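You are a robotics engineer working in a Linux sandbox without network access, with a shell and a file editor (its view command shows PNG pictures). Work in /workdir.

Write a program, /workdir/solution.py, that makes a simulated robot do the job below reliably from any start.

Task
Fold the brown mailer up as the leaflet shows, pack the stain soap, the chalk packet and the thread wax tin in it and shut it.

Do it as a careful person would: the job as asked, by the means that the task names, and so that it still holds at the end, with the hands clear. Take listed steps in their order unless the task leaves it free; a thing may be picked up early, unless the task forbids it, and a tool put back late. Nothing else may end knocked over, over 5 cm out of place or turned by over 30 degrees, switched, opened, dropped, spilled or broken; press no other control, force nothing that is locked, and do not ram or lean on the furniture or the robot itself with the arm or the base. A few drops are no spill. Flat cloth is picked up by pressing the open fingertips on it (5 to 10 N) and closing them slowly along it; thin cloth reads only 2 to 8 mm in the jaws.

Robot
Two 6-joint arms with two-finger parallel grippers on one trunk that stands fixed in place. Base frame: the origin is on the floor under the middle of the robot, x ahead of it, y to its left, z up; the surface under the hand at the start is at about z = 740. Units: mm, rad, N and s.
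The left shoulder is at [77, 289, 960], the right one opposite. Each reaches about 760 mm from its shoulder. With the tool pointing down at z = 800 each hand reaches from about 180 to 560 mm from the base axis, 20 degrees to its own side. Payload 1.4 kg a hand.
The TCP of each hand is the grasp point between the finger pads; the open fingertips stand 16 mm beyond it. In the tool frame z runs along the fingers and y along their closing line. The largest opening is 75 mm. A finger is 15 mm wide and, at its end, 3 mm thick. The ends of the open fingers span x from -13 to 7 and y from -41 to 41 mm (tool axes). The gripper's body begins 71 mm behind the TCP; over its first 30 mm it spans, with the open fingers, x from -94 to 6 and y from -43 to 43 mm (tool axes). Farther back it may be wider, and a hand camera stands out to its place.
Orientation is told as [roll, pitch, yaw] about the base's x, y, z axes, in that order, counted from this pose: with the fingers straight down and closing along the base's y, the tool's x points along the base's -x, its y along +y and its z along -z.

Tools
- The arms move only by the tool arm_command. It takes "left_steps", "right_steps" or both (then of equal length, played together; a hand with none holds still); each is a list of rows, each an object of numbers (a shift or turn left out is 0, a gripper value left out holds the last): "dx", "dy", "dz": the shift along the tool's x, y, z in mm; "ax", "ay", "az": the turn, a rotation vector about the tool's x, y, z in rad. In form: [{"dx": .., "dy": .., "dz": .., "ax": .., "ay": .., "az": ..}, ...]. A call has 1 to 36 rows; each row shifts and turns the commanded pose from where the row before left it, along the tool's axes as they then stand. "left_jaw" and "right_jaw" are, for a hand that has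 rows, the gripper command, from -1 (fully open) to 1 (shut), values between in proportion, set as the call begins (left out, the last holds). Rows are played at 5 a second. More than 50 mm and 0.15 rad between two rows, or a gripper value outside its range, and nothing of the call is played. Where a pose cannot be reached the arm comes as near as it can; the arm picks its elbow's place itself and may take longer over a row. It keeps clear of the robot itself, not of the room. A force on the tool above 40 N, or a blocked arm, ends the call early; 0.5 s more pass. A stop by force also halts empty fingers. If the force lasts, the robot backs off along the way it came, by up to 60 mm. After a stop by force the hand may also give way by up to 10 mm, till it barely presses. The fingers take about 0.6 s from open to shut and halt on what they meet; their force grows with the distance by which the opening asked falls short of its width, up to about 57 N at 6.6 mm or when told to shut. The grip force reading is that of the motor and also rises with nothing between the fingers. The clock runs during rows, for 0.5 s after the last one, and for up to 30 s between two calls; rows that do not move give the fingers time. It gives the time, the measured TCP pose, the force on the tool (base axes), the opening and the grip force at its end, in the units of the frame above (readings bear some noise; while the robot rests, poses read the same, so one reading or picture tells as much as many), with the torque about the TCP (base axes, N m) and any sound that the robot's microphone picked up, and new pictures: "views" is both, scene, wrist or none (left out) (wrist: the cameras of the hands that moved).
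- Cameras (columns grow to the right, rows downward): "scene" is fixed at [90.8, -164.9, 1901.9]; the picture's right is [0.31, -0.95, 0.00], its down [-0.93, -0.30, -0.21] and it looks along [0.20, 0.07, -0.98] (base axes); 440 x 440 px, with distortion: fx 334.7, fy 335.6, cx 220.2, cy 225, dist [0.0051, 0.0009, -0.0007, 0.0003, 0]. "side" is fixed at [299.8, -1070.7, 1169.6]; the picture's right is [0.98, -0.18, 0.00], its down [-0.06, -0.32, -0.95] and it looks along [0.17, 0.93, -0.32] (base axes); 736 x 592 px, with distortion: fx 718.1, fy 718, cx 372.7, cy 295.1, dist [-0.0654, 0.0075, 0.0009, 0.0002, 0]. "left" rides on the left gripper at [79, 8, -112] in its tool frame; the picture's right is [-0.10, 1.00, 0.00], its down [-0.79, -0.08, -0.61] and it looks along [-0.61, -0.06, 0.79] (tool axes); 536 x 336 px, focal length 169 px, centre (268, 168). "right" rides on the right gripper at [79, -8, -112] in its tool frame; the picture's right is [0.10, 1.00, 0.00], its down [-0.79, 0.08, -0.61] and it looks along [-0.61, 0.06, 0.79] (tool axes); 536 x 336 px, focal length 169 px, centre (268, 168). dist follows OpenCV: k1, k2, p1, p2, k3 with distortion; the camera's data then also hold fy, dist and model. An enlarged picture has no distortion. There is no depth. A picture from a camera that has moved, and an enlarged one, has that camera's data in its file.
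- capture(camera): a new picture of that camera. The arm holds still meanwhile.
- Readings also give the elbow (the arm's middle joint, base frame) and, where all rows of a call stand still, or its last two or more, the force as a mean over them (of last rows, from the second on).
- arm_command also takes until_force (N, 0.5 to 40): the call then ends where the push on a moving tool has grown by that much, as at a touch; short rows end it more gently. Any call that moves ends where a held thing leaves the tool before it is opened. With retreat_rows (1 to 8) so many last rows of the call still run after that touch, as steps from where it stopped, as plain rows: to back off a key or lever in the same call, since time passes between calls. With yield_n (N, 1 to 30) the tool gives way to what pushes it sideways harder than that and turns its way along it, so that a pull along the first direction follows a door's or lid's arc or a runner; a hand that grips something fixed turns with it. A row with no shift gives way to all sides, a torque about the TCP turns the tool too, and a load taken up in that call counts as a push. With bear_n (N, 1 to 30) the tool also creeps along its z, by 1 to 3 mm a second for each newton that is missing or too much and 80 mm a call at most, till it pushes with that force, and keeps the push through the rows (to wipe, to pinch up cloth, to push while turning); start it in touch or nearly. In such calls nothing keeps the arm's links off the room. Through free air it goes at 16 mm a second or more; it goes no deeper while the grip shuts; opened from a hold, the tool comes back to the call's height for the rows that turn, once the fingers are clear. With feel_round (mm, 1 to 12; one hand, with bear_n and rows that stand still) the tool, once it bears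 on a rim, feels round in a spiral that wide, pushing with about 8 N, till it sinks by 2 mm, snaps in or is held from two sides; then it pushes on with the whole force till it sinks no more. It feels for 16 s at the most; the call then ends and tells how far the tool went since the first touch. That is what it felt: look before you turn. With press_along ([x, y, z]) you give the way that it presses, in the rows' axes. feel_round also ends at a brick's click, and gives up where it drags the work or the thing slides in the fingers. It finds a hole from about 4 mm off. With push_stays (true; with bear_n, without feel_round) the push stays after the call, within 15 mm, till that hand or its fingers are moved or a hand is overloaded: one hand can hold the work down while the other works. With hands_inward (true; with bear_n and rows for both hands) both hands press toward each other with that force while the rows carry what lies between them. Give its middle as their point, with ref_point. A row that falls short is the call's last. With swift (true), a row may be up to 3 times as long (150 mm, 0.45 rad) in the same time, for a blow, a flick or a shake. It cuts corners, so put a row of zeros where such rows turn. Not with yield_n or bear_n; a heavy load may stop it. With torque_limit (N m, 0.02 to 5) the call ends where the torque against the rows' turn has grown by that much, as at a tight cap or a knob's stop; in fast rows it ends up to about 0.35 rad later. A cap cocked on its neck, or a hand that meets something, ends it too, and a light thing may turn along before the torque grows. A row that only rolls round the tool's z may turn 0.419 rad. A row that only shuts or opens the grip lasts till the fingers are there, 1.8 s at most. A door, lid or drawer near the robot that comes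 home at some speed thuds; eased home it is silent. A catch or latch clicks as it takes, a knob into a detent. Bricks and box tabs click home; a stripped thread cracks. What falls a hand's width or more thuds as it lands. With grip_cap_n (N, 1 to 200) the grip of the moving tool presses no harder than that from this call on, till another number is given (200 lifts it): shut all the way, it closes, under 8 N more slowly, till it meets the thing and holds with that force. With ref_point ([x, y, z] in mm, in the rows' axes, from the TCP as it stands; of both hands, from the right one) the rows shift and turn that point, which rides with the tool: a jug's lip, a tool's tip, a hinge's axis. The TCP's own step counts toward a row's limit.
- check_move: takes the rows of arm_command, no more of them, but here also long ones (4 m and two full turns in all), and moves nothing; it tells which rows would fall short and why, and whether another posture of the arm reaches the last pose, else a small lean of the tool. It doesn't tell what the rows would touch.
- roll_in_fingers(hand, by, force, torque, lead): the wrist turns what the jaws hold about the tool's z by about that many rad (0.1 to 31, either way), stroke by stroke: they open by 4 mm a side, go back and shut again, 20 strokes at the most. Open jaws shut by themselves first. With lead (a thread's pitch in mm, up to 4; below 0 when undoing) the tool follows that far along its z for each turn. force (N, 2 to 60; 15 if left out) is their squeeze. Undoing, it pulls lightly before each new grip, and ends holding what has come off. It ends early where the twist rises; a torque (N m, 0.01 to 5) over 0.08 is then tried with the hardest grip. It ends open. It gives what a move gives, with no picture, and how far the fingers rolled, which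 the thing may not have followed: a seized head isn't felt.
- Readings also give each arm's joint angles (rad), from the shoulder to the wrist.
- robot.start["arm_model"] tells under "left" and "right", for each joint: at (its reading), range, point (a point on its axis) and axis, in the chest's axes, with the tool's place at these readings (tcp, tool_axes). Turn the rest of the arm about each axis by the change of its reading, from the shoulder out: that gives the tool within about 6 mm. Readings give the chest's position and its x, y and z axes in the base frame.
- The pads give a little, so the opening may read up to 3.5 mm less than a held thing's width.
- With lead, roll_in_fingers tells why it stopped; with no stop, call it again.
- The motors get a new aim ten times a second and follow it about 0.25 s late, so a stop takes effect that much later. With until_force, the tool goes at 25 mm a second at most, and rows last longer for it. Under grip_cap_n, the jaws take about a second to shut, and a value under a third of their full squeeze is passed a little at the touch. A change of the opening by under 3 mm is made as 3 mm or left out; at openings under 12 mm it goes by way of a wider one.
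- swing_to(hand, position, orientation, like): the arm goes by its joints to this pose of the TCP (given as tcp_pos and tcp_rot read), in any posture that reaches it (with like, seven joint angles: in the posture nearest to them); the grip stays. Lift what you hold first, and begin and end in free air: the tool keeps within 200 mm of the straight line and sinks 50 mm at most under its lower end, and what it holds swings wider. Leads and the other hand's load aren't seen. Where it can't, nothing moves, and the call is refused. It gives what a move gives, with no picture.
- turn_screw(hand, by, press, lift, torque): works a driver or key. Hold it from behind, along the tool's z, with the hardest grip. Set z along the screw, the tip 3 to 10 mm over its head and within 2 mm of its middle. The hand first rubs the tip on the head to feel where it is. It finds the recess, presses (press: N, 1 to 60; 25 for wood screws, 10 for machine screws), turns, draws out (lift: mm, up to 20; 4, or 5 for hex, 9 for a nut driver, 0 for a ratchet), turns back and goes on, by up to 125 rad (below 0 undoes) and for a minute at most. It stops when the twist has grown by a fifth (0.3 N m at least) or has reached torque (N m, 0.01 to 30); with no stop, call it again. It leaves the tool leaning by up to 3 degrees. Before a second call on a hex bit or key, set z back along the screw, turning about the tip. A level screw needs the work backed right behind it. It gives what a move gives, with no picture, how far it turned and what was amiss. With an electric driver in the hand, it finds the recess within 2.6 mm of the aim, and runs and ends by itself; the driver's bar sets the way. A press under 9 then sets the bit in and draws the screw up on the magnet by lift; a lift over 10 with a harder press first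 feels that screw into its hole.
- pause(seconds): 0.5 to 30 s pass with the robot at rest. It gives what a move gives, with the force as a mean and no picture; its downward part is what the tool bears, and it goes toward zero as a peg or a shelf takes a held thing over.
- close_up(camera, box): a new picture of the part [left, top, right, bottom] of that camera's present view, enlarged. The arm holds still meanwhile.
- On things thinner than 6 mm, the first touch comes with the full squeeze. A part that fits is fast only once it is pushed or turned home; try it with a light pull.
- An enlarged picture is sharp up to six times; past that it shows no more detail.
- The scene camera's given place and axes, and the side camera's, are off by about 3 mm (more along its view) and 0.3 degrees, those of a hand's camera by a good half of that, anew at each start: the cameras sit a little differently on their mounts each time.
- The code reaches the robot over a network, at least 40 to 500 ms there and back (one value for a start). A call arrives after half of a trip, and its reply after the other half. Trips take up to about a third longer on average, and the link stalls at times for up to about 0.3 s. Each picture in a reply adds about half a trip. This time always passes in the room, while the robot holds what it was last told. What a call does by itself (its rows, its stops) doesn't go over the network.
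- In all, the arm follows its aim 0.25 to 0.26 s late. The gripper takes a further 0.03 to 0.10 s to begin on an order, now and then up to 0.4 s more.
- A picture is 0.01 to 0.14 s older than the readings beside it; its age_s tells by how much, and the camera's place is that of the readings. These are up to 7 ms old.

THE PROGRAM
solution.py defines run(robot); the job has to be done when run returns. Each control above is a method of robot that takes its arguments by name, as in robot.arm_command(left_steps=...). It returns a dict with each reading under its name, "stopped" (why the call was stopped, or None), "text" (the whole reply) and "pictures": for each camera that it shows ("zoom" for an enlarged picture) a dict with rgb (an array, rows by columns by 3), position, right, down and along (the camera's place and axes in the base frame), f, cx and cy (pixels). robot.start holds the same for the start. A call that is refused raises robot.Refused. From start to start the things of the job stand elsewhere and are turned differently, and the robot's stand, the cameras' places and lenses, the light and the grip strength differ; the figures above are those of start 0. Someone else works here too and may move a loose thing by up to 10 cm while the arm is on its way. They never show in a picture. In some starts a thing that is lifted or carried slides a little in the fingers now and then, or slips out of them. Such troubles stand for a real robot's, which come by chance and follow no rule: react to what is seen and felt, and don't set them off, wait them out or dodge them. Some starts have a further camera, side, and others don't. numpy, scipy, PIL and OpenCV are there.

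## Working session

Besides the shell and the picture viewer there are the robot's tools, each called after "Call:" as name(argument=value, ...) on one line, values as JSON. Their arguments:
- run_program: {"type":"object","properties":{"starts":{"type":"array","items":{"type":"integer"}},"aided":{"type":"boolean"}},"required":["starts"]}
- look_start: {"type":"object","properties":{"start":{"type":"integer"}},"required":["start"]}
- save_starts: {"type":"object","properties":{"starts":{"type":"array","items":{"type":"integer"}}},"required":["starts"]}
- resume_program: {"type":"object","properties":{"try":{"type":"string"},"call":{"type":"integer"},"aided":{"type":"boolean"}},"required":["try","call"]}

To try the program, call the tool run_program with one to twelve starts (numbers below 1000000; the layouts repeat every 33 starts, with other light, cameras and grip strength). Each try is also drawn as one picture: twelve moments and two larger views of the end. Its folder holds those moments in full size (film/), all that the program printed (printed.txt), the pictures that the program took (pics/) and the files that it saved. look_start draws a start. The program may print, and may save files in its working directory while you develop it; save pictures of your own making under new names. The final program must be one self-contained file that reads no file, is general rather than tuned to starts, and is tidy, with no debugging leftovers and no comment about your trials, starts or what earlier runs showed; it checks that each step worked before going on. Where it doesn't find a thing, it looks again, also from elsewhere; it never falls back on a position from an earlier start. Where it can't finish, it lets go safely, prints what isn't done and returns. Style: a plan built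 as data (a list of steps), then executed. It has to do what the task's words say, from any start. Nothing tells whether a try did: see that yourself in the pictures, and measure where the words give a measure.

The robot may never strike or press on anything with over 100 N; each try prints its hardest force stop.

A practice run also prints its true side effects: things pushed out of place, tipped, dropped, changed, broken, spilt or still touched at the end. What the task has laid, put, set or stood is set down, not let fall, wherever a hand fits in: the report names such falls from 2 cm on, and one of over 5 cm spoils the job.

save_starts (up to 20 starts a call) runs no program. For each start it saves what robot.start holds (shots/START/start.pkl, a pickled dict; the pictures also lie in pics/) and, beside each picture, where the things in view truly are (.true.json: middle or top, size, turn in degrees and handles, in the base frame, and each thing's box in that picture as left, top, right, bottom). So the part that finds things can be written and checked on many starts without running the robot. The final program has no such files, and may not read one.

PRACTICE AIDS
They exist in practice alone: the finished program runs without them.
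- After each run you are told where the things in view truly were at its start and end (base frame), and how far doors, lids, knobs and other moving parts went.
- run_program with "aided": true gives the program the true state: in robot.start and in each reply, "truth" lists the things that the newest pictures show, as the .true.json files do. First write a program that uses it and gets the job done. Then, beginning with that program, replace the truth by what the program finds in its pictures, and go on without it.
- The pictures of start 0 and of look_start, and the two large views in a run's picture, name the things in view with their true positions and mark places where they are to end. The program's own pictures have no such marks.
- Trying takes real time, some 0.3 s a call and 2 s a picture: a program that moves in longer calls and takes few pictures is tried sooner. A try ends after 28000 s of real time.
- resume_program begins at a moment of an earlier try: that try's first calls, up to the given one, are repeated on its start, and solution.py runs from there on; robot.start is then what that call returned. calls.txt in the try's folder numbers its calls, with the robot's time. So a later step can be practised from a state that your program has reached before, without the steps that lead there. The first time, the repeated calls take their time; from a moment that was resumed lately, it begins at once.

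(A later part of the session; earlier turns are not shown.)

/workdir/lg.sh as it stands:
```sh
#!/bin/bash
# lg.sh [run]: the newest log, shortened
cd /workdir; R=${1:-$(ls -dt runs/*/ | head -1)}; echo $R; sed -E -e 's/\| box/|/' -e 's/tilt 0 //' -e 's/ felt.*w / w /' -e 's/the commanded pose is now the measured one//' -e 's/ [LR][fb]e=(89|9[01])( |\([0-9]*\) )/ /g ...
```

```bash
cd /workdir; for r in $(ls -dt runs/*/ | head -2); do TIPS='/zoom/d' W=250 ./lg.sh $r | sed -E 's/front=.*\| [0-9]+ -?[0-9]+ -?[0-9]+//'; done
```

```text
runs/131_start82/
[546] clear_lane:  err -2.2 -4.4 0.4 soap(-66 3 12 y-96 t0) packet(-14 -27 11 y97 t0) tin(65 21 11 y60 t0)
    547 hold_side:1093 r tip [128.4 -48.7 117.5] miss [ 2.9 -3.7  0.5] read [-0.4  0.2 -1.8] w 0.0
    548 hold_side:1095 r tip [102.9 -45.1  97.5] miss [ 2.4 -0.1  0.5] read [-1.6 -0.4 -3.1] w 0.0
    549 hold_side:1095 r tip [101.9 -44.   86.7] miss [1.4 1.  0.7] read [-0.8 -0.7 -2.2] w 0.0
    550 hold_side:1095 r tip [100.1 -46.5  77.7] miss [-0.4 -1.5 -0.3] read [-1.2 -1.3 -2.6] w 0.0
    551 hold_side:1096 r tip [ 95.7 -46.2  74.8] miss [-4.8 -1.2  2.8] read [ -2.9   0.3 -20.8] w 0.0
[553] hold_side1096:  err -2.2 -4.4 0.4 soap(-66 3 12 y-96 t0) packet(-14 -27 11 y97 t0) tin(65 21 11 y60 t0)
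    554 clear_lane:1461 l tip [-18.5 -44.7 107. ] miss [-2.8 -4.3 -3. ] read [4.8 4.  2.1] w 0.0
    555 clear_lane:1462 l tip [-15.6 -30.8  78.9] miss [ 0.1 -5.4 -1.1] read [ 2.9  3.5 -0.9] w 0.0
    556 clear_lane:1462 l tip [-18.5 -27.5  59.4] miss [-2.8 -2.  -0.6] read [-1.7  0.3 -1.6] w 0.0
    557 clear_lane:1462 l tip [-15.7 -25.5  44.5] miss [-0.1 -0.   0.5] read [-1.4  0.1 -1.9] w 0.0
    558 clear_lane:1462 l tip [-16.3 -25.8  31.7] miss [-0.6 -0.3 -0.3] read [-1.3  0.1 -1.8] w 0.0
    559 clear_lane:1463 l tip [-15.5 -24.7  20.4] miss [0.2 0.8 0.4] read [-0.  -0.7 -8.2] w 0.0
    560 clear_lane:1464 l tip [-14.6 -20.4  20.8] miss [1.1 1.1 0.8] read [ 3.3  6.9 -4.2] w 0.0
    561 clear_lane:1464 l tip [-14.4 -17.2  21.2] miss [1.2 0.3 1.2] read [ 2.8  6.  -3.6] w 0.0
    562 clear_lane:1464 l tip [-14.5 -13.3  20.8] miss [1.2 0.2 0.8] read [ 3.   6.4 -5. ] w 0.0
[570] clear_lane:  err -1.8 -3.7 0.3 soap(-66 3 12 y-96 t0) packet(-14 -20 11 y97 t0) tin(64 21 11 y60 t0)
END calls 570
runs/130_start85/
[576] clear_lane:  err 15.0 9.2 0.4 soap(-57 1 12 y88 t0) packet(13 -27 11 y-76 t0) tin(56 33 11 y-158 t0)
    577 hold_side:1093 l tip [-127.9  -51.4  116.5] miss [-2.4 -6.4 -0.5] read [ 1.1 -0.2 -1.6] w 0.0
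    578 hold_side:1095 l tip [-103.   -47.    97.3] miss [-2.5 -2.   0.3] read [ 1.  -0.4 -3. ] w 0.0
    579 hold_side:1095 l tip [-101.3  -45.6   87. ] miss [-0.8 -0.6  1. ] read [ 0.5 -0.5 -2.6] w 0.0
    580 hold_side:1095 l tip [-101.1  -44.6   77.2] miss [-0.6  0.4 -0.8] read [ 0.3 -1.3 -1.8] w 0.0
    581 hold_side:1096 l tip [-96.7 -43.4  76.6] miss [3.8 1.6 4.6] read [  3.6   0.1 -22.2] w 0.0
[583] hold_side1096:  err 15.0 9.2 0.4 soap(-57 1 12 y88 t0) packet(13 -27 11 y-76 t0) tin(56 33 12 y-158 t0)
    584 clear_lane:1461 r tip [ 12.3 -47.2 106.5] miss [ 3.4 -7.1 -3.5] read [-4.7  4.   0. ] w 0.0
    585 clear_lane:1462 r tip [  9.2 -29.5  78.7] miss [ 0.4 -4.4 -1.3] read [-2.1  1.7 -1. ] w 0.0
    586 clear_lane:1462 r tip [  9.3 -27.8  59.4] miss [ 0.5 -2.7 -0.6] read [ 1.5 -0.2 -1.6] w 0.0
    587 clear_lane:1462 r tip [  8.5 -24.8  45. ] miss [-0.4  0.3  1. ] read [ 1.3  0.6 -2.7] w 0.0
    588 clear_lane:1462 r tip [  8.6 -24.6  32.3] miss [-0.2  0.5  0.3] read [ 0.6  0.3 -2. ] w 0.0
    589 clear_lane:1463 r tip [  8.4 -24.6  22.7] miss [-0.5  0.5  2.7] read [  1.5  -0.4 -10. ] w 0.0
    590 clear_lane:1464 r tip [  8.7 -21.7  21.8] miss [-0.1 -0.6  1.8] read [-3.   5.5 -2.5] w 0.0
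    591 clear_lane:1464 r tip [  8.2 -17.7  21.7] miss [-0.7 -0.6  1.7] read [-3.5  7.7 -6.6] w 0.0
    592 clear_lane:1464 r tip [  8.1 -16.9  21.9] miss [-0.8 -3.8  1.9] read [-3.7  9.1 -8.5] w 0.0
[600] clear_lane:  err 15.2 9.2 -0.4 soap(-57 2 12 y87 t0) packet(13 -20 11 y-77 t0) tin(57 33 11 y-158 t0)
    601 hold_side:1093 l tip [-127.7  -50.2  117.2] miss [-2.2 -5.2  0.2] read [ 0.5 -1.1 -1.6] w 0.0
    602 hold_side:1095 l tip [-102.3  -46.4   96.6] miss [-1.8 -1.4 -0.4] read [ 1.6 -0.9 -1.7] w 0.0
    603 hold_side:1095 l tip [-101.7  -45.    85.5] miss [-1.2 -0.  -0.5] read [ 1.  -1.1 -1.5] w 0.0
    604 hold_side:1095 l tip [-101.3  -44.6   77.4] miss [-0.8  0.4 -0.6] read [ 0.3 -0.5 -1.5] w 0.0
    605 hold_side:1096 l tip [-98.1 -45.1  76.3] miss [ 2.4 -0.1  4.3] read [  5.3  -1.4 -22.8] w 0.0
[607] hold_side1096:  err 15.2 9.2 -0.4 soap(-57 2 12 y87 t0) packet(13 -20 11 y-77 t0) tin(57 33 12 y-158 t0)
    608 clear_lane:1461 r tip [ 17.5 -40.9 106.4] miss [ 5.5 -5.1 -3.6] read [-3.8  2.2  0.1] w 0.0
    609 clear_lane:1462 r tip [ 13.8 -25.4  78.6] miss [ 1.8 -4.6 -1.4] read [-2.8  3.3 -0.4] w 0.0
    610 clear_lane:1462 r tip [ 12.8 -22.   59.2] miss [ 0.8 -1.2 -0.8] read [ 0.3  0.1 -2. ] w 0.0
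    611 clear_lane:1462 r tip [ 10.8 -20.8  43.9] miss [-1.1  0.  -0.1] read [ 0.4  0.3 -1.8] w 0.0
    612 clear_lane:1462 r tip [ 11.2 -20.9  32.8] miss [-0.8 -0.1  0.8] read [ 1.   0.2 -2.8] w 0.0
    613 clear_lane:1463 r tip [ 10.6 -20.   22.5] miss [-1.3  0.8  2.5] read [ 1.3  0.8 -7.7] w 0.0
    614 clear_lane:1464 r tip [ 10.6 -15.9  22.5] miss [-1.4  1.   2.5] read [-2.9  6.3 -2.5] w 0.0
    615 clear_lane:1464 r tip [  9.9 -13.3  21.9] miss [-2.1 -0.4  1.9] read [-3.3  7.2 -5.2] w 0.0
    616 clear_lane:1464 r tip [ 10.5 -10.9  22.4] miss [-1.5 -2.   2.4] read [-2.9  7.5 -7.1] w 0.0
[624] clear_lane: back=90 lid=-2 | 372 -9 -90 err 15.4 8.9 -0.2 soap(-56 2 12 y87 t0) packet(13 -14 11 y-77 t0) tin(57 33 11 y-158 t0)
END calls 624
```

```bash
cd /workdir && ls && wc -l src/*.py && cat build.py
```

```text
build.py
dry.py
drys.sh
exp
last.sh
lg.sh
mont.py
old
pics
runs
shots
sm.sh
solution.py
src
start0
tools
v
  110 src/10_base.py
   83 src/20_mailer.py
   21 src/25_items.py
  189 src/30_vision.py
   89 src/32_shape.py
   72 src/35_find.py
  323 src/40_arm.py
  347 src/50_job.py
  233 src/60_items.py
  426 src/70_fold.py
   27 src/80_plan.py
   38 src/90_run.py
 1958 total
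#!/usr/bin/env python3
"""build.py EXPERIMENT [CHECKPOINT.pkl ...]: assemble a development solution.py; build.py final: the program itself"""
import sys,glob,base64,zlib,pickle,os
src=''.join(open(f).read() for f in sorted(glob.glob('src/[1-9]*.py')))
states=[]
for path in sys.argv[2:]:
    if '/' not in path: run,step=path.split(':'); path=f'runs/{run}/ck_{step}.pkl'
    raw=open(path,'rb').read(); n=pickle.loads(raw)[0]
    t=[float(l.split()[1]) for l in open(os.path.dirname(path)+'/calls.txt') if l.split()[0]==str(n)][0]
    states.append((t,base64.b64encode(zlib.compress(raw)).decode()))
    print('try',path.split('/')[-2],'call',n,'time',t)
out=src if sys.argv[1]=='final' else src+open('exp/dev.py').read()+f'\nSTATES={states!r}\nSOURCE={src!r}\n'+open(f'exp/{sys.argv[1]}.py').read()
compile(out,'solution.py','exec'); open('solution.py','w').write(out)
```

```bash
cd /workdir && cat src/10_base.py src/20_mailer.py src/25_items.py src/30_vision.py
```

```text
"""Folds a roll-end mailer from its flat blank, packs three things in it and shuts it.

Units are mm, N and degrees; joint angles and rotation vectors are in rad.
"""
import re
from collections import namedtuple
from itertools import product

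import cv2
import numpy as np
from scipy.optimize import least_squares

TABLE = 740.0
HANDS = ("left", "right")
CAMERAS = ("scene", *HANDS)
X, Y, Z = np.eye(3)


class Failed(Exception):
    """A step could not be done."""


# ---------------------------------------------------------------- geometry

def vec(*v):
    return np.array(v, float)


def unit(v):
    return np.asarray(v, float) / np.linalg.norm(v)


def rot(v):
    """Rotation matrix of a rotation vector."""
    return cv2.Rodrigues(np.asarray(v, float))[0]


def rotvec(m):
    v = vec(m[2, 1] - m[1, 2], m[0, 2] - m[2, 0], m[1, 0] - m[0, 1]) / 2
    s, c = np.linalg.norm(v), (np.trace(m) - 1) / 2
    if c < -0.99:
        return cv2.Rodrigues(m)[0].ravel()
    return v if s < 1e-9 else v / s * np.arctan2(s, c)


def turn(axis, degrees):
    return rot(np.asarray(axis, float) * np.radians(degrees))


def roll_pitch_yaw(m):
    return [np.arctan2(m[2, 1], m[2, 2]), -np.arcsin(m[2, 0]), np.arctan2(m[1, 0], m[0, 0])]


def wrap(degrees):
    return (degrees + 180) % 360 - 180


class Pose:
    """A rigid placement: position p and rotation r."""

    def __init__(self, p=(0, 0, 0), r=np.eye(3)):
        self.p, self.r = np.array(p, float), np.array(r, float)

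    def __mul__(self, other):
        return Pose(self.p + self.r @ other.p, self.r @ other.r)

    def __call__(self, points):
        return np.asarray(points, float) @ self.r.T + self.p

    def inverse(self):
        return Pose(-self.r.T @ self.p, self.r.T)

    def shifted(self, by):
        return Pose(self.p + by, self.r)

    def nudged(self, twist):
        return Pose(self.p + twist[:3], rot(twist[3:]) @ self.r)

    def twist_to(self, other):
        return np.r_[other.p - self.p, rotvec(other.r @ self.r.T)]

    @property
    def yaw(self):
        return azimuth(self.r[:, 0])


def hinge(point, axis, degrees):
    r = turn(axis, degrees)
    return Pose(point - r @ point, r)


def on_table(x, y, yaw):
    return Pose((x, y, TABLE), turn(Z, yaw))


def close_to(a, b, distance, degrees):
    return np.linalg.norm(a.p - b.p) < distance and abs(wrap(a.yaw - b.yaw)) < degrees


def azimuth(v):
    return np.degrees(np.arctan2(v[1], v[0]))


def spaced(first, last, step):
    """Evenly spaced values from first to last, at most a step apart."""
    return np.linspace(first, last, max(1, int(np.ceil(abs(last - first) / step))) + 1)


def cuboid(low, high):
    return np.array(list(product(*zip(low, high))), float)


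# ---------------------------------------------------------------- the mailer
# Its frame lies on the table under the middle of the floor panel: x runs to
# the right side wall, y to the back wall. Outlines are those of the flat blank.

CARD = 3.0


def _mirrored(outline):
    return [(-x, y) for x, y in outline[::-1]]


def _panels():
    """name -> (parent, point on the crease, axis of folding up, outline)"""
    front = [(0, -119.6), (5.5, -121), (9.7, -125.3), (11, -130.5), (100.2, -130.5), (100.2, -61.5)]
    tuck = [(87.4, 250), (87.4, 291.5), (85.8, 299.6), (80.6, 307), (73.8, 311.4), (65.7, 313)]
    ear = [(100.2, 64.9), (153.5, 64.9), (157.4, 68.7), (157.4, 112.7), (132, 126.5), (100.2, 128.3)]
    panels = {
        "floor": (None, (0, 61.5), -X, [(103.3, -61.5), (103.3, 61.5), (-103.3, 61.5), (-103.3, -61.5)]),
        "front": ("floor", (0, -61.5), -X, front + _mirrored(front[1:])),
        "back": ("floor", (0, 61.5), X, [(100.2, 61.5), (100.2, 130.6), (-100.2, 130.6), (-100.2, 61.5)]),
        "lid": ("back", (0, 130.6), X, [(92.6, 130.6), (92.6, 250), (-92.6, 250), (-92.6, 130.6)]),
        "tuck": ("lid", (0, 250), X, tuck + _mirrored(tuck)),
    }
    sided = {
        "front ear": ("front", 100, [(x, -y) for x, y in ear[::-1]]),
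        "back ear": ("back", 100, ear),
        "wing": ("lid", 92.3, [(92.6, 133.7), (101, 134.8), (111, 138.3), (121, 145), (133, 157),
                               (143, 169.4), (151.9, 183.8), (151.9, 222.4), (92.6, 243.8)]),
        "outer": ("floor", 103.3, [(103.3, -62.8), (172.4, -62.8), (172.4, 62.8), (103.3, 62.8)]),
        "top": ("{} outer", 172.4, [(172.4, -59), (179.2, -58.8), (179.2, 58.8), (172.4, 59)]),
        "inner": ("{} top", 179.2, [(179.2, -58.8), (246, -55.7), (246, -44.3), (249, -42), (249, -22.5),
                                    (246, -20.2), (246, 20.2), (249, 22.5), (249, 42), (246, 44.3),
                                    (246, 55.7), (179.2, 58.8)]),
    }
    for side, sign in (("left", -1), ("right", 1)):
        for name, (parent, x, outline) in sided.items():
            panels[f"{side} {name}"] = (parent.format(side), (sign * x, 0), -sign * Y,
                                        outline if sign > 0 else _mirrored(outline))
    return panels


PANELS = _panels()


def panel_poses(base, angles):
    """Where each panel's part of the flat blank lies with the creases at these angles. The floor's angle tips it up."""
    poses = {}
    for name, (parent, point, axis, _) in PANELS.items():
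        poses[name] = poses.get(parent, base) * hinge(vec(*point, CARD / 2), axis, angles.get(name, 0))
    return poses


def rim_samples(outline, spacing):
    """Points along a counter-clockwise outline, with their outward normals."""
    points, normals = [], []
    for a, b in zip(outline, outline[1:] + outline[:1]):
        a, b = vec(*a, 0), vec(*b, 0)
        length = np.linalg.norm(b - a)
        if length > 6:
            n = max(1, int(length / spacing))
            along = (b - a) / length
            points += [a + along * (1.5 + (length - 3) * (i + 0.5) / n) for i in range(n)]
            normals += [np.cross(along, Z)] * n
    return np.array(points).reshape(-1, 3), np.array(normals).reshape(-1, 3)


def _blank_rim():
    polygons = [np.array(p[3], np.float32) for p in PANELS.values()]
    samples = [rim_samples(p[3], 4) for p in PANELS.values()]
    points, normals = (np.concatenate(s) for s in zip(*samples))
    free = [all(cv2.pointPolygonTest(g, tuple(p[:2]), False) < 0 for g in polygons)
            for p in points + 5 * normals]
    return points[free] + CARD * Z, normals[free]


BLANK_RIM = _blank_rim()


def apart(a, b):
    """How far the blank's rim shifts at most between two poses."""
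    return np.abs(a(BLANK_RIM[0]) - b(BLANK_RIM[0])).max()


# ---------------------------------------------------------------- the things to pack
# A thing's frame lies under its middle with x along its length. Colours are ranges of the log ratios of red and
# of blue to green. It is set down at `spot` in the mailer's frame, by a hand that leans and rolls clear of the walls.

Item = namedtuple("Item", "name length width height red blue spot lean roll")

SOAP = Item("stain soap", 72, 46, 18, (-0.34, 0.0), (-1.0, -0.33), (-55, 4), 30, 18)
CHALK = Item("chalk packet", 56, 50, 17, (-1.5, -0.2), (0.22, 1.5), (3, -12), 21, 0)
TIN = Item("thread wax tin", 52, 52, 17, (0.55, 2.5), (-0.5, 0.3), (57, 24), 38, -20)
ITEMS = (SOAP, CHALK, TIN)


def gap_to(item, pose, points):
    """How far points lie outside a thing's footprint."""
    d = np.abs(pose.inverse()(points)[..., :2])
    if item.length == item.width:
        return np.linalg.norm(d, axis=-1) - item.width / 2
    d = d - vec(item.length, item.width) / 2
    return np.linalg.norm(np.maximum(d, 0), axis=-1) + np.minimum(d.max(-1), 0)


# ---------------------------------------------------------------- pictures

class View:
    """A picture with its camera."""

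    def __init__(self, picture, pose=None):
        self.rgb = picture["rgb"]
        self.focal = vec(picture["f"], picture.get("fy", picture["f"]))
        self.centre = vec(picture["cx"], picture["cy"]) - 0.5
        self.dist = picture.get("dist")
        u, _, v = np.linalg.svd(np.array([picture[k] for k in ("right", "down", "along")], float).T)
        self.pose = pose or Pose(picture["position"], u @ v)
        self.smooth = cv2.GaussianBlur(self.rgb.astype(np.float32), (0, 0), 0.7)

    def project(self, points, pose=None):
        d = (pose or self.pose).inverse()(points)
        xy = d[..., :2] / np.maximum(d[..., 2:], 1)
        if self.dist is not None:
            k1, k2, p1, p2, k3 = self.dist
            x, y = xy[..., 0], xy[..., 1]
            r2 = np.minimum(x * x + y * y, 2)
            k = 1 + k1 * r2 + k2 * r2 ** 2 + k3 * r2 ** 3
            xy = np.stack([x * k + 2 * p1 * x * y + p2 * (r2 + 2 * x * x),
                           y * k + p1 * (r2 + 2 * y * y) + 2 * p2 * x * y], -1)
        return xy * self.focal + self.centre

    def inside(self, uv, margin=4):
        h, w = self.rgb.shape[:2]
        return ((uv > margin) & (uv < vec(w, h) - 1 - margin)).all(-1)

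    def sample(self, uv, image=None):
        uv = uv.astype(np.float32)
        return cv2.remap(self.smooth if image is None else image, uv[..., 0], uv[..., 1], cv2.INTER_LINEAR)


def chroma(rgb):
    """Log ratios of red and of blue to green."""
    logs = np.log(rgb + 4.0)
    return logs[..., 0] - logs[..., 1], logs[..., 2] - logs[..., 1]


def is_card(rgb):
    red, blue = chroma(rgb)
    glare = np.clip((rgb[..., 1] - 200) / 400, 0, 0.11)
    return (red > -0.03) & (red < 0.36) & (blue < glare - 0.12) & (blue > -0.6) & (rgb[..., 1] > 28)


def is_cloth(rgb):
    red, blue = chroma(rgb)
    return (red < -0.25) & (blue < -0.1) & (red < blue)


class TableMap:
    """A picture laid out on a level plane; rows run along x and columns along y."""

    def __init__(self, view, height, cell, low=(60, -760), high=(1000, 760)):
        self.cell, self.low = cell, vec(*low)
        xs, ys = np.meshgrid(*(np.arange(a, b, cell) for a, b in zip(low, high)), indexing="ij")
        self.points = np.stack([xs, ys, np.full_like(xs, height)], -1).astype(float)
        uv = view.project(self.points)
        self.rgb, self.seen = view.sample(uv), view.inside(uv, 1)

    def cells(self, points):
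        """(column, row) of points."""
        return ((np.asarray(points)[..., :2] - self.low) / self.cell)[..., ::-1]


def corners(name, pose, height):
    return pose([(x, y, height) for x, y in PANELS[name][3]])


def search_mailer(view, near, angles, turning, reach):
    """The mailer's rough pose, within so many degrees and mm of another, and by what share card outweighs cloth there."""
    plan, eye = TableMap(view, TABLE + CARD, 5.0, near.p[:2] - 375 - reach, near.p[:2] + 376 + reach), view.pose.p
    evidence = (plan.seen * (is_card(plan.rgb) - 1.0 * is_cloth(plan.rgb))).astype(np.float32)
    best = (-np.inf, None, 0)
    for yaw in near.yaw + np.arange(-turning, turning + 1, 4):
        shape = np.zeros((151, 151), np.uint8)
        for name, pose in panel_poses(on_table(*near.p[:2], yaw), angles).items():
            rays = corners(name, pose, CARD) - eye
            shadow = eye + rays * (TABLE + CARD - eye[2]) / rays[:, 2:]
            cv2.fillPoly(shape, [np.round((plan.cells(shadow) - reach / plan.cell) * 16).astype(np.int32)], 1, shift=4)
        template = 2.0 * shape - cv2.dilate(shape, np.ones((9, 9), np.uint8))
        _, score, _, (col, row) = cv2.minMaxLoc(cv2.matchTemplate(evidence, template.astype(np.float32), cv2.TM_CCORR))
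        if score > best[0]:
            share = evidence[row:row + 151, col:col + 151][shape > 0].mean()
            best = (score, on_table(*plan.points[row + 75, col + 75, :2], yaw), share)
    return best[1:]


def image_normals(view, points, normals, tangents):
    uv = view.project(points)
    t = view.project(points + tangents) - uv
    n = np.stack([-t[:, 1], t[:, 0]], 1) / (np.linalg.norm(t, axis=1)[:, None] + 1e-9)
    return uv, n * np.sign(((view.project(points + normals) - uv) * n).sum(1))[:, None]


def peak_offsets(strength, steps):
    """Place and height of each row's peak."""
    i = np.clip(strength.argmax(1), 1, strength.shape[1] - 2)
    a, b, c = (strength[np.arange(len(i)), i + k] for k in (-1, 0, 1))
    return steps[i] + (steps[1] - steps[0]) * np.clip(0.5 * (a - c) / np.minimum(a - 2 * b + c, -1e-3), -1, 1), b


def fit_to_blank(view, blank, reach, spread=(15, 0.1)):
    """Move the view's camera till the flat blank's rim lies on its picture.

    Returns the number of rim points that agree and the information matrix of the camera's pose.
    """
    points, normals = blank(BLANK_RIM[0]), BLANK_RIM[1] @ blank.r.T
    start, scale = view.pose, np.repeat(spread, 3)
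    for span in [r for r in (25, 18, 12, 8, 5, 3, 2, 2) if r <= reach]:
        uv, n = image_normals(view, points, normals, np.cross(normals, Z))
        steps = np.arange(-span - 3, span + 3.01, 0.5)
        profile = view.sample(uv[:, None] + steps[None, :, None] * n[:, None])
        border = is_card(profile[:, :-12]) & is_cloth(profile[:, 12:])
        offset, height = peak_offsets((profile[:, 5:-7, 0] - profile[:, 7:-5, 0]) * border, steps[6:-6])
        ok = (height > 5) & view.inside(uv) & (view.pose.inverse()(points)[:, 2] > 20)
        found = (uv + offset[:, None] * n)[ok]

        def misses(twist):
            pose = view.pose.nudged(twist)
            return np.r_[((view.project(points[ok], pose) - found) * n[ok]).sum(1), start.twist_to(pose) / scale]

        fit = least_squares(misses, np.zeros(6), loss="cauchy", f_scale=max(0.4, span / 5),
                            x_scale=np.repeat((300, 1), 3))
        view.pose = view.pose.nudged(fit.x)
    return int((np.abs(fit.fun[:-6]) < 0.6).sum()), fit.jac.T @ fit.jac


RIMS = {name: rim_samples(panel[3], 5) for name, panel in PANELS.items()}


def silhouette(view, poses):
    mask = np.zeros(view.rgb.shape[:2], np.uint8)
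    for name, pose in poses.items():
        for height in (0, CARD / 2, CARD):
            uv = np.clip(view.project(corners(name, pose, height)), -4000, 4000)
            cv2.fillPoly(mask, [np.round(uv * 16).astype(np.int32)], 1, shift=4)
    return mask


def outline_points(view, poses):
    """The points of the panels' rims that bound the mailer's picture: panel -> (points, picture normals)."""
    mask, found = silhouette(view, poses), {}
    for name, (points, normals) in RIMS.items():
        pose = poses[name]
        uv, n = image_normals(view, pose(points), normals @ pose.r.T, np.cross(normals, Z) @ pose.r.T)
        upper = view.project(pose(points + CARD * Z))
        top = ((upper - uv) * n).sum(1) > 0
        uv = np.where(top[:, None], upper, uv)
        free = view.inside(uv) & ~view.sample(uv[:, None] + vec(2.5, 5)[:, None] * n[:, None], mask).any(1)
        if free.any():
            found[name] = ((points + top[:, None] * CARD * Z)[free], n[free])
    return found


def border_offsets(view, uv, n, span):
    """How far along the normals card meets cloth, and where it does so at all."""
    steps = np.arange(-span - 3, span + 3.01, 0.5)
    profile = view.sample(uv[:, None] + steps[None, :, None] * n[:, None])
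    border = is_card(profile[:, :-12]) & is_cloth(profile[:, 12:])
    offset, height = peak_offsets((profile[:, 5:-7, 0] - profile[:, 7:-5, 0]) * border, steps[6:-6])
    return offset, (height > 5) & view.inside(uv)


def fit_mailer(view, box, angles, loose):
    """The pose near the given one at which the mailer's outline lies on the picture, its loose creases giving way."""
    def state(x):
        return on_table(*x[:3]), {**angles, **dict(zip(loose, x[3:]))}

    x = first = np.r_[box.p[:2], box.yaw, [angles.get(name, 0) for name in loose]]
    for span in (18, 12, 8, 5, 3, 2):
        rim = outline_points(view, panel_poses(*state(x)))
        n = np.concatenate([normals for _, normals in rim.values()])

        def places(x):
            poses = panel_poses(*state(x))
            return view.project(np.concatenate([poses[name](points) for name, (points, _) in rim.items()]))

        uv = places(x)
        offset, ok = border_offsets(view, uv, n, span)
        found = uv + offset[:, None] * n
        fit = least_squares(lambda x: np.r_[((places(x) - found) * n).sum(1)[ok], (x - first) / 20], x,
                            loss="cauchy", f_scale=max(0.5, span / 5), max_nfev=8)
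        x = fit.x
    return state(x)[0]
```

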